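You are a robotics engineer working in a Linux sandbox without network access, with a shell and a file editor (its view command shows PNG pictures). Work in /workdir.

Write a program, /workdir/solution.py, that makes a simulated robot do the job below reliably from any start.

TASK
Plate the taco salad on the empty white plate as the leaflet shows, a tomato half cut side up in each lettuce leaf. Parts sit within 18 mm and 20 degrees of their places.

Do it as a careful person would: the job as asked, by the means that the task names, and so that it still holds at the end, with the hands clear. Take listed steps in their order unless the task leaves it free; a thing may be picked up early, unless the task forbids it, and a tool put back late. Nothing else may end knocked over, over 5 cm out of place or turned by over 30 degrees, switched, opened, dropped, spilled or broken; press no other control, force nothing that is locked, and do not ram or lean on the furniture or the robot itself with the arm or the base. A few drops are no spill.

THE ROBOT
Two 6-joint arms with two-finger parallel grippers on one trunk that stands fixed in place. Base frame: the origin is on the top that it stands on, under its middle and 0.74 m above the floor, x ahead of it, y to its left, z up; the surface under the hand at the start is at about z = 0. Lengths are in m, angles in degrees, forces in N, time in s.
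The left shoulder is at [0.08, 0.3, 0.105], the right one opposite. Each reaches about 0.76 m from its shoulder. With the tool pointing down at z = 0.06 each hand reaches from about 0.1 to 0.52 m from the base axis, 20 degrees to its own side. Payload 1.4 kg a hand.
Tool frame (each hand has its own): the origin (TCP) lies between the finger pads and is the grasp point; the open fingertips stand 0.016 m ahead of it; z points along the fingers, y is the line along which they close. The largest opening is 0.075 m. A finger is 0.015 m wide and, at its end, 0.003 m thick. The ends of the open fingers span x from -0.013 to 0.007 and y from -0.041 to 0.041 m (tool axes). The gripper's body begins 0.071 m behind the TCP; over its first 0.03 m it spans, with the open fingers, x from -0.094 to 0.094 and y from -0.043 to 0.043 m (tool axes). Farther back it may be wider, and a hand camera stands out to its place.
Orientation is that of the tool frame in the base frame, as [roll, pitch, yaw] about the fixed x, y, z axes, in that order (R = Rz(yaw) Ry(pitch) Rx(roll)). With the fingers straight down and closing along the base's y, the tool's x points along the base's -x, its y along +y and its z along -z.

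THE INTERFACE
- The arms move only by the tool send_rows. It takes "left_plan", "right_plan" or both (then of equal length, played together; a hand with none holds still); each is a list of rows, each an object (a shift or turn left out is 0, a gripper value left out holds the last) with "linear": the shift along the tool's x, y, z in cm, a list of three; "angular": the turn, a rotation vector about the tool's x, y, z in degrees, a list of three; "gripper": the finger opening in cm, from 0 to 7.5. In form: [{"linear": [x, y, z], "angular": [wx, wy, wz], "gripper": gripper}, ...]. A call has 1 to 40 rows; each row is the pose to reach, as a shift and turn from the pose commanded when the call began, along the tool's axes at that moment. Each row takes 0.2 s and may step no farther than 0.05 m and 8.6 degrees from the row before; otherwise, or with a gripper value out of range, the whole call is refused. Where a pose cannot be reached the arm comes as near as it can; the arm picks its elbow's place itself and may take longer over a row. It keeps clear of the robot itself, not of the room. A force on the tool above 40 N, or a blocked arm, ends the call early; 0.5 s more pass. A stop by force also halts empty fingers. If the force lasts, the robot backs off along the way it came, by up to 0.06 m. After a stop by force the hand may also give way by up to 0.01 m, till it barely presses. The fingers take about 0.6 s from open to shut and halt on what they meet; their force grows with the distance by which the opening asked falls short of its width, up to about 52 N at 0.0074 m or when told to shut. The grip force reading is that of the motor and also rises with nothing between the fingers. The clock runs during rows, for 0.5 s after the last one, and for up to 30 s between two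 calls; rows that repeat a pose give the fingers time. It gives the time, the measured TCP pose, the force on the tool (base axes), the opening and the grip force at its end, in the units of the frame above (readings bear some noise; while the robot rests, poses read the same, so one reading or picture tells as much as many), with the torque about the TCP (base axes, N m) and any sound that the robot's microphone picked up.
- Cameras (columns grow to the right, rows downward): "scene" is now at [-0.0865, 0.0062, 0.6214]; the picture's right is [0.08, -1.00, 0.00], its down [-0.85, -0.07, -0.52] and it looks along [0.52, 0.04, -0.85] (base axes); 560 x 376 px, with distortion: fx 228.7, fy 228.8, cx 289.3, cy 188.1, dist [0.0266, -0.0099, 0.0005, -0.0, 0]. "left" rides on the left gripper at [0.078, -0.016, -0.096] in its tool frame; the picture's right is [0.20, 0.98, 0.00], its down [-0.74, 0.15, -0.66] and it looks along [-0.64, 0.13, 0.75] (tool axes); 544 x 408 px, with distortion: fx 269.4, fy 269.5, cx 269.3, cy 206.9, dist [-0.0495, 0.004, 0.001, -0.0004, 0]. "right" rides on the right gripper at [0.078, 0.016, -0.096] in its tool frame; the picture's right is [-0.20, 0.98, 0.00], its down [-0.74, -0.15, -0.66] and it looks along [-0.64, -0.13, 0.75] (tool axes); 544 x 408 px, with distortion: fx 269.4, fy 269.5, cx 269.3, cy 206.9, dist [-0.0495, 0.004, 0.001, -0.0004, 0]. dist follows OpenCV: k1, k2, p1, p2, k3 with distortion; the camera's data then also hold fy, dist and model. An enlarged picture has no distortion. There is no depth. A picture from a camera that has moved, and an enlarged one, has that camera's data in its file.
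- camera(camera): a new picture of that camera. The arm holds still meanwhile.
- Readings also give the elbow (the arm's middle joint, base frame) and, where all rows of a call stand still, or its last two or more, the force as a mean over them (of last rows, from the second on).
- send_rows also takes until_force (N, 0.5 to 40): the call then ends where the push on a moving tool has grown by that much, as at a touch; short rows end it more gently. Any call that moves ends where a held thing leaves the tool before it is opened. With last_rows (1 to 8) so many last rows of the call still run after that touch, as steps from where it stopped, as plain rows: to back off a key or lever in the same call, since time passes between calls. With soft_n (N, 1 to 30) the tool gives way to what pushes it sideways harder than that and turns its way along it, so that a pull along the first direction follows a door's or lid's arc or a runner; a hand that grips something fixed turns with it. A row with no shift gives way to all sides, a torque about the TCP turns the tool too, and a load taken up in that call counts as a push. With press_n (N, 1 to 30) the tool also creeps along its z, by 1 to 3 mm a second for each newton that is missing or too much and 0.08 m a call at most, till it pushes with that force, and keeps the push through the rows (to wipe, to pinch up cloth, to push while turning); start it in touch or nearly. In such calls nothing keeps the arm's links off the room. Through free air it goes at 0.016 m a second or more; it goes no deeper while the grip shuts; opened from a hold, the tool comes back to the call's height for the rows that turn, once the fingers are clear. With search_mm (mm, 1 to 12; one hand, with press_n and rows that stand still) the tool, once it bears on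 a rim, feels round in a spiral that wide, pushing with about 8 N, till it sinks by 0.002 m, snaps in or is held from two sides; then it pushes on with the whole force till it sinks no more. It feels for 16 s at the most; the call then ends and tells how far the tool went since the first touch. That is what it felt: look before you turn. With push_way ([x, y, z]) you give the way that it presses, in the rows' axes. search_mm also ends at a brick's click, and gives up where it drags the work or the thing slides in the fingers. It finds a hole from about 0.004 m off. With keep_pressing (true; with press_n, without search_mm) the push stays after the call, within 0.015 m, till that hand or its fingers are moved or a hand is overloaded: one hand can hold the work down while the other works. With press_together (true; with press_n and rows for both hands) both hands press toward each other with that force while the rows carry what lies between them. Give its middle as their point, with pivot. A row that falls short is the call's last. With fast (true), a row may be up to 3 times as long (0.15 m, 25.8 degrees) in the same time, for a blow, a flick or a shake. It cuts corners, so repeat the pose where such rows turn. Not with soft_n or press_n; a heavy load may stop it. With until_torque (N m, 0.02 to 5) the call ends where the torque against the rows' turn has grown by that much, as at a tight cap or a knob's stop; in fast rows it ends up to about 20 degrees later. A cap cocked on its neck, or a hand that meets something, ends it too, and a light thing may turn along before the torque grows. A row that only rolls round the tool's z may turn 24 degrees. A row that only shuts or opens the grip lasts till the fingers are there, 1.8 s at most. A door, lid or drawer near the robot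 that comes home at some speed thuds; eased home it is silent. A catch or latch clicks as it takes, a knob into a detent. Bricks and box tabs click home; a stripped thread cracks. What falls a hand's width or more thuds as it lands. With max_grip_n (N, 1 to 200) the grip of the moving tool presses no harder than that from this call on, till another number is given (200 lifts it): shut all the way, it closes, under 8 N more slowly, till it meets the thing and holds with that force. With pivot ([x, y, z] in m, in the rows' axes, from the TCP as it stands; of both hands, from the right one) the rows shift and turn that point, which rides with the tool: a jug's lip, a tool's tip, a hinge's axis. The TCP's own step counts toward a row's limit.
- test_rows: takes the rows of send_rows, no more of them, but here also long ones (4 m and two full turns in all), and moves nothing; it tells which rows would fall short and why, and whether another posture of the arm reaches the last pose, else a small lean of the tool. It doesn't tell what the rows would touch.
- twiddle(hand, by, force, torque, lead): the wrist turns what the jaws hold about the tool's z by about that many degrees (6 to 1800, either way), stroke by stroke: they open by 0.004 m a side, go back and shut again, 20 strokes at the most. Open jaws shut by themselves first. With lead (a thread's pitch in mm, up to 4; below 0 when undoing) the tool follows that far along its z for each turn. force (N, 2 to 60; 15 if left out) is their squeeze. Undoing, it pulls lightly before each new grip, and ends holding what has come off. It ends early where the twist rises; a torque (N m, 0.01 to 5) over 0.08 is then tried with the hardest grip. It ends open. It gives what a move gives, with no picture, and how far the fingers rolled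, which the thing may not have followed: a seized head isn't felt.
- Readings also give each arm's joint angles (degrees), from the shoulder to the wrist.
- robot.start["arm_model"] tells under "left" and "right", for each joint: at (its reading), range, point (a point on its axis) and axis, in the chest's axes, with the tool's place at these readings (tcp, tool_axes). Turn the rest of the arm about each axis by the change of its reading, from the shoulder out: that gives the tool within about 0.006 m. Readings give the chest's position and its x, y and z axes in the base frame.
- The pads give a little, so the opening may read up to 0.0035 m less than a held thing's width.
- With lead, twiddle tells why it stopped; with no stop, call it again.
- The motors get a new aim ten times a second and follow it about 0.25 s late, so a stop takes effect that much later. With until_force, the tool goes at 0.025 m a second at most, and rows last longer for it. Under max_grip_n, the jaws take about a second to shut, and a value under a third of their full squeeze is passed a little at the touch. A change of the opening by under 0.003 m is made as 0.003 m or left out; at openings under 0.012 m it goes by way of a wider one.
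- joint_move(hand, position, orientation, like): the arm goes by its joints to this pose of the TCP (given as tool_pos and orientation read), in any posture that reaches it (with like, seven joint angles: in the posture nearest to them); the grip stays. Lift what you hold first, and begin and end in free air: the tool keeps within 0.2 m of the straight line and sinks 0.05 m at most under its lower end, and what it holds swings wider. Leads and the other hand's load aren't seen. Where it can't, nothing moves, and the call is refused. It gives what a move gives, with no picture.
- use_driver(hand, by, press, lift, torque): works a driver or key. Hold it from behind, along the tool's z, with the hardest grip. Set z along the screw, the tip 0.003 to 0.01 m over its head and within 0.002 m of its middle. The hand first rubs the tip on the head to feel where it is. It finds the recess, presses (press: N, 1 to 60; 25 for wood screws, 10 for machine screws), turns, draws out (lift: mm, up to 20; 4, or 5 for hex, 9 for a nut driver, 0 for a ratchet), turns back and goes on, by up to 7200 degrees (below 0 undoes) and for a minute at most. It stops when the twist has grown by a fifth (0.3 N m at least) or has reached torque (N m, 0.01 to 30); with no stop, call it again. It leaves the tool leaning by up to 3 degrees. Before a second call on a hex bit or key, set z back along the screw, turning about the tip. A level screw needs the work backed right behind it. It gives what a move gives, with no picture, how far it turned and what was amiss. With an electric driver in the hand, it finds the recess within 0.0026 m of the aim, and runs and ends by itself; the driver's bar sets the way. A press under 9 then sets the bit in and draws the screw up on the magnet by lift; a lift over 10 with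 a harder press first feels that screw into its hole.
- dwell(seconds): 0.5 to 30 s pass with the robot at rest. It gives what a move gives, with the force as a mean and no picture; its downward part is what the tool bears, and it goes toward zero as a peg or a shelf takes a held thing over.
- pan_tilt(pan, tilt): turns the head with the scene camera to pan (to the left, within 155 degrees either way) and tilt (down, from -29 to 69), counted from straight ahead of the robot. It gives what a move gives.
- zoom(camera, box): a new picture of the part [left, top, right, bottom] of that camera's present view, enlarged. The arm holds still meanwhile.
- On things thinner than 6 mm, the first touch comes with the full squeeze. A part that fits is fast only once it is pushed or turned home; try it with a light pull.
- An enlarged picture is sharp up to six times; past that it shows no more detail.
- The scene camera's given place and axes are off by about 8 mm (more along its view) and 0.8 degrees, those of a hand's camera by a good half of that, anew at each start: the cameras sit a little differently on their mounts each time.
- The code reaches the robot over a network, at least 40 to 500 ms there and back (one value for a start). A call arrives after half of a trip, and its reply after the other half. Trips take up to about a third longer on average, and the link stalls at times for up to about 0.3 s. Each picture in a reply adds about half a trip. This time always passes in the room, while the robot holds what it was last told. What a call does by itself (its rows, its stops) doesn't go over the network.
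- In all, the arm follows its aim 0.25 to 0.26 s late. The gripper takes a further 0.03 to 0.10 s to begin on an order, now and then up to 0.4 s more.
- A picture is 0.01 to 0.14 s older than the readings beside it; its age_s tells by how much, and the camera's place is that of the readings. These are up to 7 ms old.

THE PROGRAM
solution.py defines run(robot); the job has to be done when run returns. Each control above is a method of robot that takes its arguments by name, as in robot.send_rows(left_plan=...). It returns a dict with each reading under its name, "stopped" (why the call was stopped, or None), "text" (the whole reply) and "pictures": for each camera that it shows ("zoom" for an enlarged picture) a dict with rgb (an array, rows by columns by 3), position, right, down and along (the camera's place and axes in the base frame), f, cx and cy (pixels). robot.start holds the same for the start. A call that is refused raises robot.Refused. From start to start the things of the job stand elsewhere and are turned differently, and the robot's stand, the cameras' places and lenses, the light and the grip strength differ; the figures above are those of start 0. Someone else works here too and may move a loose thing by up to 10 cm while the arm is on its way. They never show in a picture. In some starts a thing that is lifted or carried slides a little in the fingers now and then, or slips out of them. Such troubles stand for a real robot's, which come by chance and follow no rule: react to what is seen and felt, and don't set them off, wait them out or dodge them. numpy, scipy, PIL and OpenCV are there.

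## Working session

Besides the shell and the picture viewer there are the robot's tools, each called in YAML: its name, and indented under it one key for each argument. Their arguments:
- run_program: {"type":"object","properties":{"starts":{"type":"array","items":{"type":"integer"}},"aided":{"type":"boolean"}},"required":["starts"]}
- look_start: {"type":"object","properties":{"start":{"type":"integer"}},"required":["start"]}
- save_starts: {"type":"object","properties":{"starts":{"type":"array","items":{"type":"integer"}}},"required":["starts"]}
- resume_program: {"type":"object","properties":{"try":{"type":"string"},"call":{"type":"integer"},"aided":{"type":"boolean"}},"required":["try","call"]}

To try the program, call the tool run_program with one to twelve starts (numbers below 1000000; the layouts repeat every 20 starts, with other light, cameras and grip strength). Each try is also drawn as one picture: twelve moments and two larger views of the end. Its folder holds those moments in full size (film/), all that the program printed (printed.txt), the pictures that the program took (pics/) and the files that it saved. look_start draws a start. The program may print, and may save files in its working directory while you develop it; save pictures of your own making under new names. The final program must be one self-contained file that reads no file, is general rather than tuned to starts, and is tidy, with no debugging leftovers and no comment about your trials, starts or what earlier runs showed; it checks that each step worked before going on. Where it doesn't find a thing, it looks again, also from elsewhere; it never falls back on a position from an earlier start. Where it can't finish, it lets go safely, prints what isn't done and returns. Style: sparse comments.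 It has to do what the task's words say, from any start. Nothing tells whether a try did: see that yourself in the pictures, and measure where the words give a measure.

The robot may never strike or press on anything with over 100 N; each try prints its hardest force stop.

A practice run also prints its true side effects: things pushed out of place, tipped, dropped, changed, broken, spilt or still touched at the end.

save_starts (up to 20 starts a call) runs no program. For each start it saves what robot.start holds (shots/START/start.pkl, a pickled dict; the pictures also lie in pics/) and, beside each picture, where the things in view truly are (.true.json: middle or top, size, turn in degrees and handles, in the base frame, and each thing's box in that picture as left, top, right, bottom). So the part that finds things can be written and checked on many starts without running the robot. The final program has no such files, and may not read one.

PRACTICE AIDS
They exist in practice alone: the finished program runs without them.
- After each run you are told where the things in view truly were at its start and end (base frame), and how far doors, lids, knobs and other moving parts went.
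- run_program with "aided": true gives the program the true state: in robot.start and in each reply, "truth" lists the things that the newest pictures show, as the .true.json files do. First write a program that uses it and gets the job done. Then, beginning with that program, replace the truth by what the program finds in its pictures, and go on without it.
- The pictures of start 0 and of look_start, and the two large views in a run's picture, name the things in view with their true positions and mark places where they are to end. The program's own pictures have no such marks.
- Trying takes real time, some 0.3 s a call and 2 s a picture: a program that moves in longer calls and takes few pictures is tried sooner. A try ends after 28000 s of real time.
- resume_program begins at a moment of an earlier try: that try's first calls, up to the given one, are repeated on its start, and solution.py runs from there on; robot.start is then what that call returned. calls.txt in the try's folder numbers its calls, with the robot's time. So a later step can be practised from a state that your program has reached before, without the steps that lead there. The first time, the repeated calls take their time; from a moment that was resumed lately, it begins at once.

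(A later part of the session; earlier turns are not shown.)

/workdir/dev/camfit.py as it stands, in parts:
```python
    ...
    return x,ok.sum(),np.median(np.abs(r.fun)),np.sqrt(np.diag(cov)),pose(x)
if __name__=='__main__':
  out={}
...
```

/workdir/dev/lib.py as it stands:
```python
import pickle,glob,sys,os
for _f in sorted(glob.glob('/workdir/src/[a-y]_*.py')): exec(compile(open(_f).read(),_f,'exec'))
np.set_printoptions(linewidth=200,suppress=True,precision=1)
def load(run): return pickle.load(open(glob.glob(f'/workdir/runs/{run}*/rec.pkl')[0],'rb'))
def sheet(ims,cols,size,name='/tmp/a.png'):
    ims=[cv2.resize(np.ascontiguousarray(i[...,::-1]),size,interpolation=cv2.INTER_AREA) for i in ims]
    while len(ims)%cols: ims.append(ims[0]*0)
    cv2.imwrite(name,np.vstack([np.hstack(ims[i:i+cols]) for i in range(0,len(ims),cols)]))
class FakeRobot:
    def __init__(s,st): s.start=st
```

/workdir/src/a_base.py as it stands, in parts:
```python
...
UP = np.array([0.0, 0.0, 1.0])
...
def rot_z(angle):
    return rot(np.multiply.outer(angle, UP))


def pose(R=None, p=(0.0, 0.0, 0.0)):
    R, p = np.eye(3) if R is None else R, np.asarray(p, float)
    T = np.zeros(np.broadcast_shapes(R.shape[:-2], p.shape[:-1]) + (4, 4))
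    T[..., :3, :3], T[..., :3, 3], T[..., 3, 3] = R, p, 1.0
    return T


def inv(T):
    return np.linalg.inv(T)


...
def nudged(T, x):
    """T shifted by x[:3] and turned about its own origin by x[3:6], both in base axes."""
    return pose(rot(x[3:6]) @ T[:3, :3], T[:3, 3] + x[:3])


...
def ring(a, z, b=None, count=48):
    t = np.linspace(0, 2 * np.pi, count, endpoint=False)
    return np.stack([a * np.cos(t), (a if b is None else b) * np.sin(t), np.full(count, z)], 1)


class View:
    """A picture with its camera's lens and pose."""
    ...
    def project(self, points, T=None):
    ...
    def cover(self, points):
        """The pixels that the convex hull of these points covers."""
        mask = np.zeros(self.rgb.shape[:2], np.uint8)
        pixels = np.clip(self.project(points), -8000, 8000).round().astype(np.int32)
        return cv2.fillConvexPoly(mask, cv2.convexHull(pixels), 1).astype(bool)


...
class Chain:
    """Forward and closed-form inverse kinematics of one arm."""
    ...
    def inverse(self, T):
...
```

View /tmp/a.png

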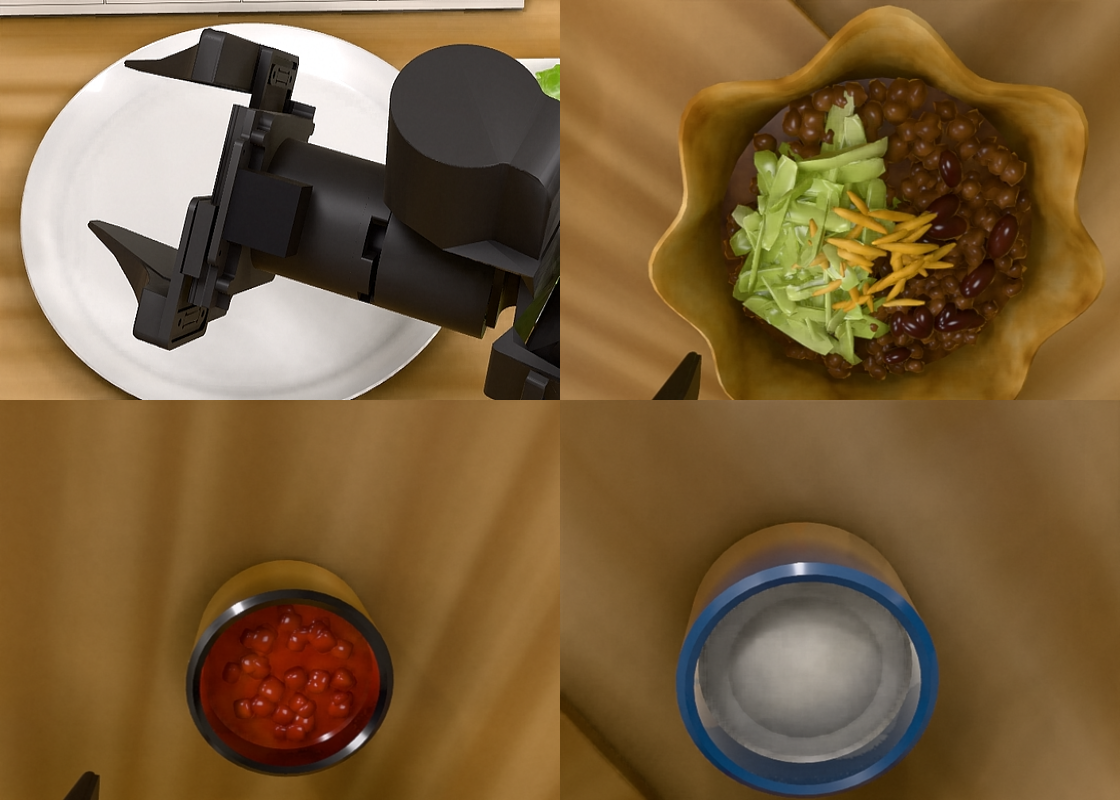

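run_program:
  starts: [1,2,7,9,12,14,15,16,17]
  aided: true

```text
start 1: the program ran to its end; ended at 98 s after 81 calls; force stops 0; side effects: none; picture: runs/007_start1/film.png
truly, at the start (base frame, m): serving plate middle [0.36, 0.0, 0.012], turned -90.0 degrees; filled tortilla bowl middle [0.417, 0.368, 0.034], turned -163.0 degrees; salsa pot middle [0.209, 0.302, 0.02], turned -145.0 degrees; sour cream pot middle [0.304, 0.259, 0.022], turned 75.0 degrees; lettuce leaf middle [0.2, -0.22, 0.014], turned -49.0 degrees; vine tomato half middle [0.459, -0.405, 0.015], turned 155.0 degrees; lettuce leaf middle [0.35, -0.24, 0.018], turned -91.0 degrees; vine tomato half middle [0.398, -0.381, 0.015], turned -166.0 degrees; lettuce leaf middle [0.487, -0.32, 0.015], turned -81.0 degrees; vine tomato half middle [0.365, -0.325, 0.015], turned -90.0 degrees; lime wedge middle [0.311, -0.355, 0.019], turned -90.0 degrees; lime wedge middle [0.256, -0.355, 0.019], turned -84.0 degrees; prep board middle [0.349, 0.278, 0.004], turned -88.0 degrees; prep board middle [0.35, -0.295, 0.004], turned -90.0 degrees; checked tea towel middle [0.367, 0.535, 0.024], its own corners [[0.404, 0.484, 0.001], [0.246, 0.552, 0.001], [0.293, 0.468, 0.001], [0.553, 0.599, 0.001]], 17% lying open; plating leaflet middle [0.629, -0.004, 0.133], turned -92.0 degrees
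truly, at the end (base frame, m): serving plate middle [0.36, 0.0, 0.012], turned -90.0 degrees; filled tortilla bowl middle [0.417, 0.368, 0.034], turned -163.0 degrees; salsa pot middle [0.209, 0.302, 0.02], turned -145.0 degrees; sour cream pot middle [0.304, 0.259, 0.022], turned 75.0 degrees; lettuce leaf middle [0.2, -0.22, 0.014], turned -49.0 degrees; vine tomato half middle [0.459, -0.405, 0.015], turned 155.0 degrees; lettuce leaf middle [0.35, -0.24, 0.018], turned -91.0 degrees; vine tomato half middle [0.398, -0.381, 0.015], turned -166.0 degrees; lettuce leaf middle [0.487, -0.32, 0.015], turned -81.0 degrees; vine tomato half middle [0.365, -0.325, 0.015], turned -90.0 degrees; lime wedge middle [0.311, -0.355, 0.019], turned -90.0 degrees; lime wedge middle [0.256, -0.355, 0.019], turned -84.0 degrees; checked tea towel middle [0.367, 0.535, 0.024], its own corners [[0.404, 0.484, 0.001], [0.246, 0.552, 0.001], [0.293, 0.468, 0.001], [0.553, 0.599, 0.001]], 17% lying open; prep board middle [0.35, -0.295, 0.004], turned -90.0 degrees

start 2: the program ran to its end; ended at 113 s after 81 calls; force stops 0; side effects: none; picture: runs/007_start2/film.png
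truly, at the start (base frame, m): serving plate middle [0.322, 0.01, 0.012], turned -89.0 degrees; filled tortilla bowl middle [0.476, 0.364, 0.034], turned 172.0 degrees; salsa pot middle [0.255, 0.32, 0.022], turned 162.0 degrees; sour cream pot middle [0.263, 0.237, 0.022], turned -111.0 degrees; lettuce leaf middle [0.267, -0.24, 0.018], turned -86.0 degrees; vine tomato half middle [0.459, -0.42, 0.01], turned -119.0 degrees; lettuce leaf middle [0.35, -0.24, 0.018], turned -91.0 degrees; vine tomato half middle [0.405, -0.375, 0.015], turned -90.0 degrees; lettuce leaf middle [0.455, -0.235, 0.018], turned 31.0 degrees; vine tomato half middle [0.467, -0.338, 0.015], turned 28.0 degrees; lime wedge middle [0.173, -0.238, 0.012], turned 116.0 degrees; lime wedge middle [0.256, -0.355, 0.019], turned -84.0 degrees; prep board middle [0.377, 0.291, 0.004], turned -87.0 degrees; prep board middle [0.35, -0.295, 0.004], turned -90.0 degrees; checked tea towel middle [0.367, 0.535, 0.024], its own corners [[0.404, 0.484, 0.001], [0.246, 0.552, 0.001], [0.293, 0.468, 0.001], [0.553, 0.599, 0.001]], 17% lying open; plating leaflet middle [0.628, 0.004, 0.133], turned -90.0 degrees
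truly, at the end (base frame, m): serving plate middle [0.322, 0.01, 0.012], turned -89.0 degrees; filled tortilla bowl middle [0.476, 0.364, 0.034], turned 172.0 degrees; salsa pot middle [0.255, 0.32, 0.022], turned 162.0 degrees; sour cream pot middle [0.263, 0.237, 0.022], turned -111.0 degrees; lettuce leaf middle [0.267, -0.24, 0.018], turned -86.0 degrees; vine tomato half middle [0.459, -0.42, 0.01], turned -119.0 degrees; lettuce leaf middle [0.35, -0.24, 0.018], turned -91.0 degrees; vine tomato half middle [0.405, -0.375, 0.015], turned -90.0 degrees; lettuce leaf middle [0.455, -0.235, 0.018], turned 31.0 degrees; vine tomato half middle [0.467, -0.338, 0.015], turned 28.0 degrees; lime wedge middle [0.173, -0.238, 0.012], turned 116.0 degrees; lime wedge middle [0.256, -0.355, 0.019], turned -84.0 degrees; checked tea towel middle [0.367, 0.535, 0.024], its own corners [[0.404, 0.484, 0.001], [0.246, 0.552, 0.001], [0.293, 0.468, 0.001], [0.553, 0.599, 0.001]], 17% lying open; prep board middle [0.35, -0.295, 0.004], turned -90.0 degrees

start 7: the program ran to its end; ended at 154 s after 81 calls; force stops 0; side effects: none; picture: runs/007_start7/film.png
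truly, at the start (base frame, m): serving plate middle [0.341, 0.055, 0.012], turned -85.0 degrees; filled tortilla bowl middle [0.444, 0.404, 0.034], turned 55.0 degrees; salsa pot middle [0.171, 0.352, 0.015], turned -179.0 degrees; sour cream pot middle [0.246, 0.298, 0.022], turned 31.0 degrees; lettuce leaf middle [0.201, -0.167, 0.014], turned 138.0 degrees; vine tomato half middle [0.488, -0.364, 0.008], turned 77.0 degrees; lettuce leaf middle [0.312, -0.183, 0.018], turned 140.0 degrees; vine tomato half middle [0.378, -0.326, 0.015], turned 93.0 degrees; lettuce leaf middle [0.474, -0.245, 0.018], turned -156.0 degrees; vine tomato half middle [0.367, -0.273, 0.015], turned -90.0 degrees; lime wedge middle [0.313, -0.303, 0.019], turned -90.0 degrees; lime wedge middle [0.258, -0.303, 0.019], turned -84.0 degrees; prep board middle [0.36, 0.329, 0.004], turned -91.0 degrees; prep board middle [0.351, -0.243, 0.004], turned -90.0 degrees; checked tea towel middle [0.367, 0.585, 0.024], its own corners [[0.404, 0.534, 0.001], [0.246, 0.602, 0.001], [0.293, 0.518, 0.001], [0.553, 0.649, 0.001]], 17% lying open; plating leaflet middle [0.627, 0.04, 0.133], turned -93.0 degrees
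truly, at the end (base frame, m): serving plate middle [0.341, 0.055, 0.012], turned -85.0 degrees; filled tortilla bowl middle [0.444, 0.404, 0.034], turned 55.0 degrees; salsa pot middle [0.171, 0.352, 0.015], turned -179.0 degrees; sour cream pot middle [0.246, 0.298, 0.022], turned 31.0 degrees; lettuce leaf middle [0.201, -0.167, 0.014], turned 138.0 degrees; vine tomato half middle [0.488, -0.364, 0.008], turned 77.0 degrees; lettuce leaf middle [0.312, -0.183, 0.018], turned 140.0 degrees; vine tomato half middle [0.378, -0.326, 0.015], turned 93.0 degrees; lettuce leaf middle [0.474, -0.245, 0.018], turned -156.0 degrees; vine tomato half middle [0.367, -0.273, 0.015], turned -90.0 degrees; lime wedge middle [0.313, -0.303, 0.019], turned -90.0 degrees; lime wedge middle [0.258, -0.303, 0.019], turned -84.0 degrees; checked tea towel middle [0.367, 0.585, 0.024], its own corners [[0.404, 0.534, 0.001], [0.246, 0.602, 0.001], [0.293, 0.518, 0.001], [0.553, 0.649, 0.001]], 17% lying open; prep board middle [0.36, 0.329, 0.004], turned -91.0 degrees; prep board middle [0.351, -0.243, 0.004], turned -90.0 degrees
right plate True aim [376.  -5. 100.] err [5.9 8.  0.1] [ 1.9 -1.7  0.1] None [-0.9, -0.8, -0.8]
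right plate True aim [274.  76. 100.] err [ 6.3  6.8 -1.4] [ 1.7 -1.2  0. ] None [-2.1, -3.6, -1.9]
right vine tomato half True aim [ 495. -383.   70.] err [14.2 -4.1  0.6] [-1.  -3.4  0.2] None [-0.6, 0.7, 0.3]
right lettuce leaf True aim [ 490. -233.   70.] err [30.6  4.   0. ] [ 1.6 -7.2 -0.2] None [0.3, -0.1, -1.1]

start 9: the program ran to its end; ended at 92 s after 76 calls; force stops 0; side effects: none; picture: runs/007_start9/film.png
truly, at the start (base frame, m): serving plate middle [0.352, 0.107, 0.012], turned -89.0 degrees; filled tortilla bowl middle [0.386, 0.355, 0.034], turned -163.0 degrees; salsa pot middle [0.203, 0.31, 0.019], turned -92.0 degrees; lettuce leaf middle [0.209, -0.113, 0.015], turned 0.0 degrees; vine tomato half middle [0.463, -0.256, 0.015], turned -76.0 degrees; lettuce leaf middle [0.325, -0.114, 0.018], turned 77.0 degrees; vine tomato half middle [0.485, -0.308, 0.01], turned 95.0 degrees; lettuce leaf middle [0.456, -0.152, 0.018], turned 9.0 degrees; vine tomato half middle [0.366, -0.308, 0.015], turned -75.0 degrees; lime wedge middle [0.311, -0.255, 0.019], turned -90.0 degrees; lime wedge middle [0.256, -0.255, 0.019], turned -84.0 degrees; prep board middle [0.35, 0.375, 0.004], turned -90.0 degrees; prep board middle [0.35, -0.195, 0.004], turned -90.0 degrees; plating leaflet middle [0.629, 0.085, 0.133], turned -88.0 degrees; checked tea towel middle [0.367, 0.635, 0.024], its own corners [[0.404, 0.584, 0.001], [0.246, 0.652, 0.001], [0.293, 0.568, 0.001], [0.553, 0.699, 0.001]], 17% lying open
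truly, at the end (base frame, m): serving plate middle [0.352, 0.107, 0.012], turned -89.0 degrees; filled tortilla bowl middle [0.386, 0.355, 0.034], turned -163.0 degrees; salsa pot middle [0.203, 0.31, 0.019], turned -92.0 degrees; sour cream pot middle [0.171, 0.4, 0.015], turned 47.0 degrees; lettuce leaf middle [0.209, -0.113, 0.015], turned 0.0 degrees; vine tomato half middle [0.463, -0.256, 0.015], turned -76.0 degrees; lettuce leaf middle [0.325, -0.114, 0.018], turned 77.0 degrees; vine tomato half middle [0.485, -0.308, 0.01], turned 95.0 degrees; lettuce leaf middle [0.456, -0.152, 0.018], turned 9.0 degrees; vine tomato half middle [0.366, -0.308, 0.015], turned -75.0 degrees; lime wedge middle [0.311, -0.255, 0.019], turned -90.0 degrees; lime wedge middle [0.256, -0.255, 0.019], turned -84.0 degrees; checked tea towel middle [0.367, 0.635, 0.024], its own corners [[0.404, 0.584, 0.001], [0.246, 0.652, 0.001], [0.293, 0.568, 0.001], [0.553, 0.699, 0.001]], 17% lying open; prep board middle [0.35, 0.375, 0.004], turned -90.0 degrees

start 12: the program ran to its end; ended at 130 s after 81 calls; force stops 0; side effects: none; picture: runs/007_start12/film.png
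truly, at the start (base frame, m): serving plate middle [0.344, 0.01, 0.012], turned -92.0 degrees; filled tortilla bowl middle [0.493, 0.336, 0.033], turned 88.0 degrees; salsa pot middle [0.311, 0.32, 0.022], turned -52.0 degrees; sour cream pot middle [0.302, 0.226, 0.022], turned 43.0 degrees; lettuce leaf middle [0.24, -0.22, 0.018], turned 163.0 degrees; vine tomato half middle [0.476, -0.385, 0.015], turned 121.0 degrees; lettuce leaf middle [0.35, -0.24, 0.018], turned -91.0 degrees; vine tomato half middle [0.405, -0.42, 0.01], turned 15.0 degrees; lettuce leaf middle [0.46, -0.207, 0.018], turned 126.0 degrees; vine tomato half middle [0.336, -0.417, 0.011], turned 8.0 degrees; lime wedge middle [0.311, -0.355, 0.019], turned -90.0 degrees; lime wedge middle [0.256, -0.355, 0.019], turned -84.0 degrees; prep board middle [0.354, 0.281, 0.004], turned -92.0 degrees; prep board middle [0.35, -0.295, 0.004], turned -90.0 degrees; checked tea towel middle [0.367, 0.535, 0.024], its own corners [[0.404, 0.484, 0.001], [0.246, 0.552, 0.001], [0.293, 0.468, 0.001], [0.553, 0.599, 0.001]], 17% lying open; plating leaflet middle [0.625, 0.0, 0.133], turned -90.0 degrees
truly, at the end (base frame, m): serving plate middle [0.287, 0.014, 0.012], turned -93.0 degrees; filled tortilla bowl middle [0.493, 0.336, 0.033], turned 88.0 degrees; salsa pot middle [0.311, 0.32, 0.022], turned -52.0 degrees; sour cream pot middle [0.302, 0.226, 0.022], turned 43.0 degrees; lettuce leaf middle [0.24, -0.22, 0.018], turned 163.0 degrees; vine tomato half middle [0.476, -0.385, 0.015], turned 121.0 degrees; lettuce leaf middle [0.35, -0.24, 0.018], turned -91.0 degrees; vine tomato half middle [0.405, -0.42, 0.01], turned 15.0 degrees; lettuce leaf middle [0.46, -0.207, 0.018], turned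 126.0 degrees; vine tomato half middle [0.336, -0.417, 0.011], turned 8.0 degrees; lime wedge middle [0.311, -0.355, 0.019], turned -90.0 degrees; lime wedge middle [0.256, -0.355, 0.019], turned -84.0 degrees; checked tea towel middle [0.367, 0.535, 0.024], its own corners [[0.404, 0.484, 0.001], [0.246, 0.552, 0.001], [0.293, 0.468, 0.001], [0.553, 0.599, 0.001]], 17% lying open; prep board middle [0.35, -0.295, 0.004], turned -90.0 degrees

start 14: the program ran to its end; ended at 115 s after 73 calls; force stops 0; side effects: none; picture: runs/007_start14/film.png
truly, at the start (base frame, m): serving plate middle [0.39, 0.113, 0.012], turned -138.0 degrees; filled tortilla bowl middle [0.66, 0.354, 0.034], turned -158.0 degrees; salsa pot middle [0.406, 0.377, 0.015], turned 48.0 degrees; sour cream pot middle [0.537, 0.289, 0.022], turned -126.0 degrees; lettuce leaf middle [0.169, 0.037, 0.018], turned 164.0 degrees; vine tomato half middle [0.044, -0.144, 0.01], turned -50.0 degrees; lettuce leaf middle [0.194, -0.087, 0.018], turned 135.0 degrees; vine tomato half middle [0.201, -0.277, 0.01], turned -179.0 degrees; lettuce leaf middle [0.296, -0.136, 0.018], turned -23.0 degrees; vine tomato half middle [0.17, -0.134, 0.015], turned -135.0 degrees; lime wedge middle [0.11, -0.117, 0.019], turned -135.0 degrees; lime wedge middle [0.072, -0.078, 0.019], turned -129.0 degrees; prep board middle [0.606, 0.291, 0.004], turned -142.0 degrees; prep board middle [0.18, -0.103, 0.004], turned -135.0 degrees; plating leaflet middle [0.584, -0.093, 0.133], turned -135.0 degrees; checked tea towel middle [0.78, 0.472, 0.024], its own corners [[0.769, 0.411, 0.001], [0.706, 0.57, 0.001], [0.679, 0.478, 0.001], [0.956, 0.386, 0.001]], 17% lying open
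truly, at the end (base frame, m): serving plate middle [0.39, 0.113, 0.012], turned -138.0 degrees; filled tortilla bowl middle [0.66, 0.354, 0.034], turned -158.0 degrees; salsa pot middle [0.406, 0.377, 0.015], turned 48.0 degrees; sour cream pot middle [0.537, 0.289, 0.022], turned -126.0 degrees; lettuce leaf middle [0.169, 0.037, 0.018], turned 164.0 degrees; vine tomato half middle [0.044, -0.144, 0.01], turned -50.0 degrees; lettuce leaf middle [0.194, -0.087, 0.018], turned 135.0 degrees; vine tomato half middle [0.201, -0.277, 0.01], turned -179.0 degrees; lettuce leaf middle [0.296, -0.136, 0.018], turned -23.0 degrees; vine tomato half middle [0.17, -0.134, 0.015], turned -135.0 degrees; lime wedge middle [0.11, -0.117, 0.019], turned -135.0 degrees; lime wedge middle [0.072, -0.078, 0.019], turned -129.0 degrees

start 15: the program ran to its end; ended at 111 s after 76 calls; force stops 0; side effects: none; picture: runs/007_start15/film.png
truly, at the start (base frame, m): serving plate middle [0.36, 0.1, 0.012], turned -90.0 degrees; filled tortilla bowl middle [0.411, 0.341, 0.034], turned -104.0 degrees; salsa pot middle [0.282, 0.414, 0.022], turned 158.0 degrees; lettuce leaf middle [0.204, -0.128, 0.014], turned 42.0 degrees; vine tomato half middle [0.445, -0.225, 0.015], turned -90.0 degrees; lettuce leaf middle [0.311, -0.106, 0.018], turned -51.0 degrees; vine tomato half middle [0.431, -0.317, 0.011], turned 173.0 degrees; lettuce leaf middle [0.463, -0.149, 0.018], turned -28.0 degrees; vine tomato half middle [0.365, -0.225, 0.015], turned -90.0 degrees; lime wedge middle [0.311, -0.255, 0.019], turned -90.0 degrees; lime wedge middle [0.256, -0.255, 0.019], turned -84.0 degrees; prep board middle [0.35, 0.375, 0.004], turned -90.0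 degrees; prep board middle [0.35, -0.195, 0.004], turned -90.0 degrees; plating leaflet middle [0.625, 0.1, 0.133], turned -90.0 degrees; checked tea towel middle [0.367, 0.635, 0.024], its own corners [[0.404, 0.584, 0.001], [0.246, 0.652, 0.001], [0.293, 0.568, 0.001], [0.553, 0.699, 0.001]], 17% lying open
truly, at the end (base frame, m): serving plate middle [0.36, 0.1, 0.012], turned -90.0 degrees; filled tortilla bowl middle [0.411, 0.341, 0.034], turned -104.0 degrees; salsa pot middle [0.282, 0.414, 0.022], turned 158.0 degrees; sour cream pot middle [0.178, 0.366, 0.015], turned -39.0 degrees; lettuce leaf middle [0.204, -0.128, 0.014], turned 42.0 degrees; vine tomato half middle [0.445, -0.225, 0.015], turned -90.0 degrees; lettuce leaf middle [0.311, -0.106, 0.018], turned -51.0 degrees; vine tomato half middle [0.431, -0.317, 0.011], turned 173.0 degrees; lettuce leaf middle [0.463, -0.149, 0.018], turned -28.0 degrees; vine tomato half middle [0.365, -0.225, 0.015], turned -90.0 degrees; lime wedge middle [0.311, -0.255, 0.019], turned -90.0 degrees; lime wedge middle [0.256, -0.255, 0.019], turned -84.0 degrees; checked tea towel middle [0.367, 0.635, 0.024], its own corners [[0.404, 0.584, 0.001], [0.246, 0.652, 0.001], [0.293, 0.568, 0.001], [0.553, 0.699, 0.001]], 17% lying open; prep board middle [0.35, 0.375, 0.004], turned -90.0 degrees

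start 16: the program ran to its end; ended at 112 s after 81 calls; force stops 0; side effects: none; picture: runs/007_start16/film.png
truly, at the start (base frame, m): serving plate middle [0.338, 0.003, 0.012], turned -88.0 degrees; filled tortilla bowl middle [0.459, 0.319, 0.034], turned 67.0 degrees; salsa pot middle [0.169, 0.222, 0.015], turned -171.0 degrees; sour cream pot middle [0.207, 0.32, 0.019], turned 19.0 degrees; lettuce leaf middle [0.274, -0.236, 0.018], turned -90.0 degrees; vine tomato half middle [0.274, -0.415, 0.01], turned -171.0 degrees; lettuce leaf middle [0.356, -0.242, 0.018], turned -95.0 degrees; vine tomato half middle [0.366, -0.394, 0.015], turned 15.0 degrees; lettuce leaf middle [0.478, -0.339, 0.018], turned -86.0 degrees; vine tomato half middle [0.458, -0.194, 0.015], turned -156.0 degrees; lime wedge middle [0.309, -0.354, 0.019], turned -94.0 degrees; lime wedge middle [0.175, -0.247, 0.012], turned -87.0 degrees; prep board middle [0.35, 0.275, 0.004], turned -90.0 degrees; prep board middle [0.352, -0.296, 0.004], turned -94.0 degrees; checked tea towel middle [0.367, 0.535, 0.024], its own corners [[0.404, 0.484, 0.001], [0.246, 0.552, 0.001], [0.293, 0.468, 0.001], [0.553, 0.599, 0.001]], 17% lying open; plating leaflet middle [0.627, -0.067, 0.133], turned -88.0 degrees
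truly, at the end (base frame, m): serving plate middle [0.338, 0.003, 0.012], turned -88.0 degrees; filled tortilla bowl middle [0.459, 0.319, 0.034], turned 67.0 degrees; salsa pot middle [0.169, 0.222, 0.015], turned -171.0 degrees; sour cream pot middle [0.207, 0.32, 0.019], turned 19.0 degrees; lettuce leaf middle [0.274, -0.236, 0.018], turned -90.0 degrees; vine tomato half middle [0.274, -0.415, 0.01], turned -171.0 degrees; lettuce leaf middle [0.356, -0.242, 0.018], turned -95.0 degrees; vine tomato half middle [0.366, -0.394, 0.015], turned 15.0 degrees; lettuce leaf middle [0.478, -0.339, 0.018], turned -86.0 degrees; vine tomato half middle [0.458, -0.194, 0.015], turned -156.0 degrees; lime wedge middle [0.309, -0.354, 0.019], turned -94.0 degrees; lime wedge middle [0.175, -0.247, 0.012], turned -87.0 degrees; checked tea towel middle [0.367, 0.535, 0.024], its own corners [[0.404, 0.484, 0.001], [0.246, 0.552, 0.001], [0.293, 0.468, 0.001], [0.553, 0.599, 0.001]], 17% lying open; prep board middle [0.352, -0.296, 0.004], turned -94.0 degrees

start 17: the program ran to its end; ended at 117 s after 81 calls; force stops 0; side effects: none; picture: runs/007_start17/film.png
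truly, at the start (base frame, m): serving plate middle [0.351, 0.103, 0.012], turned -89.0 degrees; filled tortilla bowl middle [0.416, 0.478, 0.033], turned -74.0 degrees; salsa pot middle [0.166, 0.307, 0.015], turned 120.0 degrees; sour cream pot middle [0.246, 0.312, 0.022], turned 126.0 degrees; lettuce leaf middle [0.244, -0.091, 0.018], turned 4.0 degrees; vine tomato half middle [0.357, -0.294, 0.015], turned 80.0 degrees; lettuce leaf middle [0.35, -0.14, 0.018], turned -91.0 degrees; vine tomato half middle [0.476, -0.266, 0.015], turned -135.0 degrees; lettuce leaf middle [0.447, -0.14, 0.018], turned 175.0 degrees; vine tomato half middle [0.417, -0.268, 0.015], turned -71.0 degrees; lime wedge middle [0.311, -0.255, 0.019], turned -90.0 degrees; lime wedge middle [0.256, -0.255, 0.019], turned -84.0 degrees; prep board middle [0.35, 0.375, 0.004], turned -90.0 degrees; prep board middle [0.35, -0.195, 0.004], turned -90.0 degrees; plating leaflet middle [0.614, 0.097, 0.133], turned -90.0 degrees; checked tea towel middle [0.367, 0.635, 0.024], its own corners [[0.404, 0.584, 0.001], [0.246, 0.652, 0.001], [0.293, 0.568, 0.001], [0.553, 0.699, 0.001]], 17% lying open
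truly, at the end (base frame, m): serving plate middle [0.351, 0.103, 0.012], turned -89.0 degrees; filled tortilla bowl middle [0.416, 0.478, 0.033], turned -74.0 degrees; salsa pot middle [0.166, 0.307, 0.015], turned 120.0 degrees; sour cream pot middle [0.246, 0.312, 0.022], turned 126.0 degrees; lettuce leaf middle [0.244, -0.091, 0.018], turned 4.0 degrees; vine tomato half middle [0.357, -0.294, 0.015], turned 80.0 degrees; lettuce leaf middle [0.35, -0.14, 0.018], turned -91.0 degrees; vine tomato half middle [0.476, -0.266, 0.015], turned -135.0 degrees; lettuce leaf middle [0.447, -0.14, 0.018], turned 175.0 degrees; vine tomato half middle [0.433, -0.22, 0.015], turned -69.0 degrees; lime wedge middle [0.311, -0.255, 0.019], turned -90.0 degrees; lime wedge middle [0.256, -0.255, 0.019], turned -84.0 degrees; checked tea towel middle [0.367, 0.635, 0.024], its own corners [[0.404, 0.584, 0.001], [0.246, 0.652, 0.001], [0.293, 0.568, 0.001], [0.553, 0.699, 0.001]], 17% lying open; prep board middle [0.35, 0.375, 0.004], turned -90.0 degrees
```

```bash
cd /workdir/dev; python3 - <<'E'
from lib import *
for run in ['007_start7','007_start1/../007_start1']:
    st,rec=pickle.load(open(f'/workdir/runs/{run}/rec.pkl','rb'))
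    print(st['arm_model']['right']['range'],st['arm_model']['right']['at'])
    c=Chain(st,'right')
    for r in rec:
        if r['cam']=='right' and not r.get('zoom'):
            qa=np.degrees(c.inverse(r['aim']));qr=np.degrees(c.inverse(r['read']))
            print(r['what'][:8],qa,qr-qa)
E
cat ../runs/007_start7/calls.txt | sed -n 40,62p | tr '\n' ';'
```

```text
[[-148.0, 173.0], [-88.0, 118.0], [0.0, 0.0], [2.0, 175.0], [-88.0, 88.0], [2.0, 178.0], [-118.0, 118.0]] [0.34, 25.68, 0.0, 73.65, 81.57, 89.9, 0.36]
calib [51.6 33.5 64.6 81.9 90.  -0. ] [-0.1  0.  -0.6  0.2 -0.   0.1]
calib [ 48.5  41.4  53.9  84.7  90.  -71.9] [ 0.1 -0.2  0.3 -2.6 -0.   0. ]
calib [54.7 41.3 54.  84.6 90.  71.9] [-0.2  0.1  0.1 -2.3 -0.1 -0.2]
calib [ 53.3  38.1  68.4  73.4  90.  -15.5] [ 0.1 -0.1  0.8 -0.5  0.1  0.3]
lettuce  [ 51.8  -3.6 120.7  62.9  90.  -26.6] [-0.3 -0.2 -0.4  0.3 -0.  -0.3]
vine tom [-15.4  48.2  48.8  82.9  90.   53.7] [ 0.   0.1 -0.6 -3.1  0.1 -0.2]
lettuce  [ 30.4  14.8 100.4  64.8  90.  -24.6] [-0.2 -0.4  0.   0.1 -0.1  0.1]
vine tom [-7.6 24.8 86.8 68.4 90.  14.7] [-0.  -0.5 -0.1  0.3 -0.  -0.2]
lettuce  [ 11.5  50.8  44.2  85.   90.  -26.6] [-0.3  0.2 -1.  -6.5 -0.1 -0.1]
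vine tom [-4.2 17.  97.5 65.4 90.  50.2] [-0.1  0.  -0.7  0.4 -0.1 -0.2]
lime wed [-11.4   5.8 111.2  63.   90.   47.2] [ 0.3 -0.  -0.1 -0.2 -0.1  0.1]
lime wed [  3.3  -1.2 118.4  62.8  90.  -13.2] [-0.2 -0.5  0.1 -0.1 -0.2  0.1]
[[-148.0, 173.0], [-88.0, 118.0], [0.0, 0.0], [2.0, 175.0], [-88.0, 88.0], [2.0, 178.0], [-118.0, 118.0]] [0.35, 26.35, 0.0, 73.29, 82.09, 89.83, 0.27]
calib [45.  26.1 75.8 78.1 90.   0. ] [-0.2 -0.8  0.6 -0.3  0.   0.2]
calib [ 41.6  33.   67.7  79.4  90.  -72.1] [ 0.1 -0.1 -0.4  0.4 -0.2  0.1]
calib [48.3 33.  67.7 79.4 90.  72.1] [-0.1  0.3 -0.  -0.  -0.  -0.1]
calib [ 46.8  31.   79.8  69.2  90.  -15.4] [ 0.   0.6 -0.7  0.5  0.   0.5]
lettuce  [ 46.3 -15.  130.1  64.9  90.  -46. ] [ 0.4 -0.6 -0.3  0.8  0.1  0.4]
vine tom [-12.8  51.2  43.5  85.3  90.  -13. ] [ 0.1  0.2 -0.5  0.3  0.2 -0.1]
lettuce  [  1.1  12.8 102.9  64.3  90.   57.8] [-0.3 -0.  -0.5  0.4 -0.1 -0.4]
vine tom [-22.5  23.9  88.2  68.   90.   58.9] [-0.1 -0.4 -0.  -0.2 -0.  -0.1]
lettuce  [-10.5  42.4  59.   78.6  90.   65.5] [-0.1 -0.4  0.4 -0.2  0.  -0.4]
vine tom [-6.  22.4 90.3 67.4 90.   6. ] [-0.1 -0.5  0.1  0.1  0.  -0. ]
lime wed [-16.3  11.2 104.8  63.9  90.   16.1] [-0.1 -0.2 -0.2  0.2  0.2 -0.3]
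lime wed [-21.7  -0.5 117.8  62.8  90.   19.5] [-0.  -0.6  0.1  0.3  0.2 -0.1]
40 75.1 s send_rows;41 75.7 s camera;42 79.4 s send_rows;43 79.9 s camera;44 85.4 s send_rows;45 85.9 s camera;46 90.0 s send_rows;47 90.5 s camera;48 92.6 s send_rows;49 95.0 s send_rows;50 96.6 s send_rows;51 97.1 s camera;52 98.0 s zoom;53 103.9 s send_rows;54 105.5 s send_rows;55 106.0 s camera;56 106.8 s zoom;57 112.0 s send_rows;58 113.6 s send_rows;59 114.2 s camera;60 114.9 s zoom;61 119.0 s send_rows;62 120.7 s send_rows;
```

```bash
cd /workdir/dev; cat > truecam.py <<'E'
from lib import *
def outl(T,C,zr=0.0225,rr=0.146):
    P=[];N=[]
    for t in T:
        c=np.array(t['centre'])*[1,1,0]
        if t['name']=='serving plate':
            n=ring(1,0,count=160); P.append(c+rr*n+zr*UP);N.append(n)
        if t['name']=='prep board' and t['size'][0]>0.2:
            Rz=rot_z(np.radians(t['yaw']))
            for ax,sg in [(0,1),(0,-1),(1,1),(1,-1)]:
                n=np.zeros(3);n[ax]=sg; e=np.zeros(3);e[1-ax]=1
                u=np.linspace(-1,1,40)[:,None]*(t['size'][1-ax]/2-0.015)
                Q=c+(n*t['size'][ax]/2+u*e)@Rz.T
                if (C-Q[0])@(Rz@n)>-0.01: continue
                P.append(Q+0.007*UP);N.append(np.tile(Rz@n,(40,1)))
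    return np.vstack(P),np.vstack(N)
def edges(v,T,tcp,x0=None,Rs=(40,30,20,12,6,3,3)):
    P,N=outl(T,v.given[:3,3])
    im=cv2.GaussianBlur(v.rgb.astype(np.float32),(0,0),0.8)
    F=(im[...,0]-im[...,2])/(im[...,0]+im[...,2]+10)
    bad=(im.max(2)<45)|((im[...,1]>im[...,0]*1.08))|(im[...,0]>im[...,1]*2.1)
    bad=cv2.dilate(bad.astype(np.uint8),np.ones((5,5)))
    ps=lambda x: nudged(pose(p=tcp),x)@pose(p=-tcp)@v.given
    x=np.zeros(6) if x0 is None else x0.copy()
    for Rg in Rs:
        Tc=ps(x); uv=v.project(P,Tc); t=v.project(P+np.cross(UP,N)*1e-3,Tc)-uv; n=np.stack([t[:,1],-t[:,0]],1); n/=np.linalg.norm(n,axis=1)[:,None]+1e-9
        n*=np.sign(((v.project(P+N*1e-3,Tc)-uv)*n).sum(1))[:,None]
        ss=np.arange(-Rg-2,Rg+2.01,0.25); S=uv[:,None]+ss[None,:,None]*n[:,None]
        val=map_coordinates(F,[S[...,1],S[...,0]],order=1,cval=np.nan); val[map_coordinates(bad,[S[...,1],S[...,0]],order=0,cval=1)>0]=np.nan
        g=np.nan_to_num(val[:,10:]-val[:,:-10],nan=-1); k=g.argmax(1); ok=g.max(1)>0.15
        ok&=((P-Tc[:3,3])@Tc[:3,2])>0.04
        tg=uv+ss[k+5][:,None]*n
        def f(x): return np.r_[((v.project(P[ok],ps(x))-tg[ok])*n[ok]).sum(1),x[:3]/0.02,x[3:]/0.15]
        r=least_squares(f,x,loss='cauchy',f_scale=max(Rg/5,0.7),x_scale=[.01]*3+[.05]*3); x=r.x
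    sd=np.sqrt(np.diag(np.linalg.inv(r.jac.T@r.jac)))
    return x,ok.sum(),np.median(np.abs(r.fun)),sd,ps(x)
if __name__=='__main__':
    st,rec=load('007_start7'); c=Chain(st,'right'); ims=[]
    for r in rec:
        if r['cam']=='right' and not r.get('zoom'):
            v=View(r['pic']); x,n,res,sd,Tc=edges(v,st['truth'],r['read'][:3,3])
            print(r['what'][:8],np.degrees(c.inverse(r['read'])).round(),x[:3]*1e3,np.degrees(x[3:]),n,round(res,2),round(sd[:3].max()*1e3,1))
            im=v.rgb.copy()
            for p in v.project(outl(st['truth'],Tc[:3,3])[0],Tc): cv2.circle(im,tuple(int(a) for a in p),1,(255,0,255),-1)
            ims.append(im)
    sheet([ims[i] for i in (1,2,5,8)],2,(480,360))
E
python3 truecam.py
```

```text
calib [52. 34. 64. 82. 90.  0.] [  6.4 -19.3   2. ] [-5.6  2.6  1.2] 137 0.05 0.6
calib [ 49.  41.  54.  82.  90. -72.] [  7.4 -18.9  -1.9] [-5.7  2.8 -0.2] 125 0.22 10.1
calib [55. 41. 54. 82. 90. 72.] [  5.9 -16.4  -5.4] [-5.5  1.9  0.9] 124 0.19 1.1
calib [ 53.  38.  69.  73.  90. -15.] [  4.7 -19.1   1.7] [-5.7  2.8 -1.7] 109 0.23 10.2
lettuce  [ 52.  -4. 120.  63.  90. -27.] [ 12.5 -22.2   5.3] [-5.3  3.4  2.1] 61 0.18 4.2
vine tom [-15.  48.  48.  80.  90.  54.] [-0.  12.2 -2.8] [1.3 1.  3.4] 18 0.02 21.1
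lettuce  [ 30.  14. 100.  65.  90. -25.] [  2.4 -14.3   2.7] [-3.9  4.4  1.9] 117 0.24 0.7
vine tom [-8. 24. 87. 69. 90. 15.] [-3.9  2.1 -4.8] [0.3 3.4 2.6] 48 0.15 18.9
lettuce  [ 11.  51.  43.  78.  90. -27.] [-7.8 -3.3 -5.2] [-3.1  4.2  1.1] 35 0.18 20.5
vine tom [-4. 17. 97. 66. 90. 50.] [-5.3  8.   0.9] [-1.1  5.1  1.8] 64 0.12 1.2
lime wed [-11.   6. 111.  63.  90.  47.] [-4.5 10.4  1.4] [-0.3  5.1  1.8] 56 0.15 1.7
lime wed [  3.  -2. 119.  63.  90. -13.] [-5.  -1.9  3.2] [-1.5  4.9  1.7] 85 0.09 2.5
```

View /tmp/a.png

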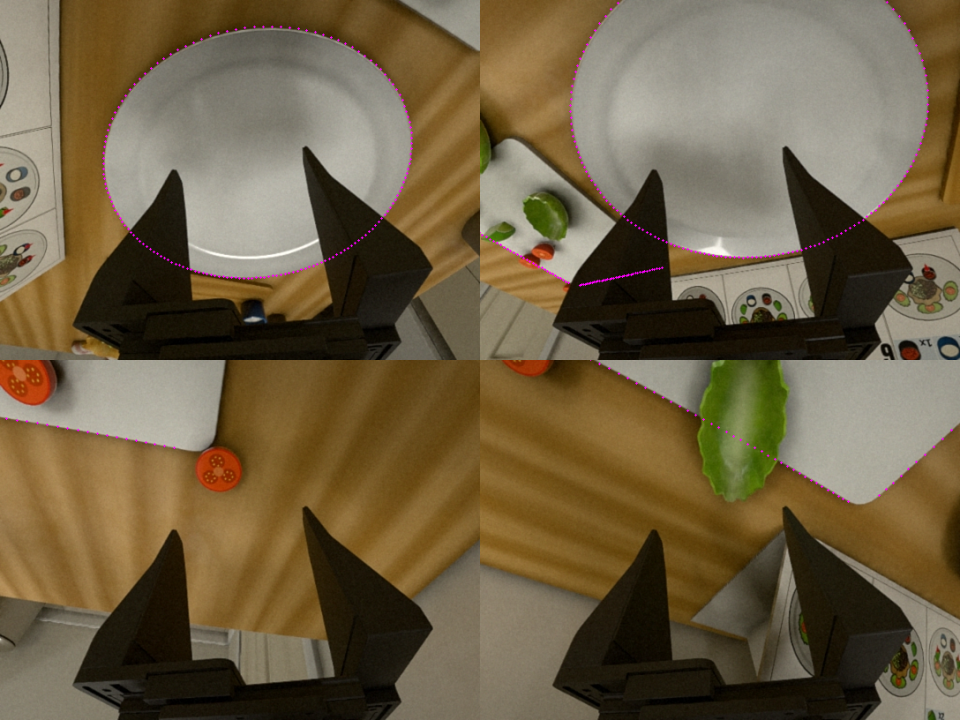

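```bash
cd /workdir/dev; cat >> lib.py <<'E'
RUNS=['006_start0']+['007_start%d'%s for s in (1,2,7,9,12,14,15,16,17)]
def loadr(run): return pickle.load(open(f'/workdir/runs/{run}/rec.pkl','rb'))
E
python3 - <<'E'
from lib import *
ims=[]
for name in ['plating leaflet']:
  for run in RUNS:
    st,rec=loadr(run)
    ims+= [r['pic']['rgb'] for r in rec if r['what']==name and r['cam']=='scene'][:1]
sheet(ims,4,(350,260),'/tmp/b.png')
ims=[]
for name,z in [('filled tortilla bowl',1),('salsa pot',1),('sour cream pot',1),('lettuce leaf',1),('vine tomato half',1),('lime wedge',1)]:
  for run in RUNS[1:9]:
    st,rec=loadr(run)
    L=[r for r in rec if r['what']==name and r.get('zoom')]
    L.sort(key=lambda r:-r['t']['tilt'])
    ims.append(L[0]['pic']['rgb'] if L else ims[0]*0)
sheet(ims,8,(180,135))
for run in RUNS:
    st,rec=loadr(run); o=[]
    for cam in ['scene','left','right']:
        for r in rec:
            if r['cam']==cam and r['what'] in('all','calib'):
                v=View(r['pic']); pc=np.array(st['truth'][0]['centre']); m=v.cover(ring(0.08,0)+pc)&(v.rgb.max(2)>70)
                o.append(np.median(v.rgb[m],0).astype(int)); 
                if cam!='right' or len(o)>3: break
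    print(run,*o)
E
```

```text
006_start0 [223 218 214] [189 184 179] [169 166 160] [173 171 166]
007_start1 [177 172 161] [169 168 158] [170 168 154] [171 170 156]
007_start2 [180 176 170] [153 146 138] [176 172 165] [172 168 162]
007_start7 [155 153 144] [144 137 125] [147 144 132] [152 149 138]
007_start9 [192 194 188] [167 165 158] [172 173 168] [177 178 174]
007_start12 [192 194 185] [156 153 144] [140 140 132] [155 155 148]
007_start14 [205 210 216] [189 192 202] [215 227 240] [180 190 201]
007_start15 [199 183 170] [157 151 141] [163 163 156] [170 170 164]
007_start16 [200 190 179] [165 160 153] [200 192 182] [197 190 180]
007_start17 [189 188 182] [182 177 170] [182 179 172] [189 186 179]
```

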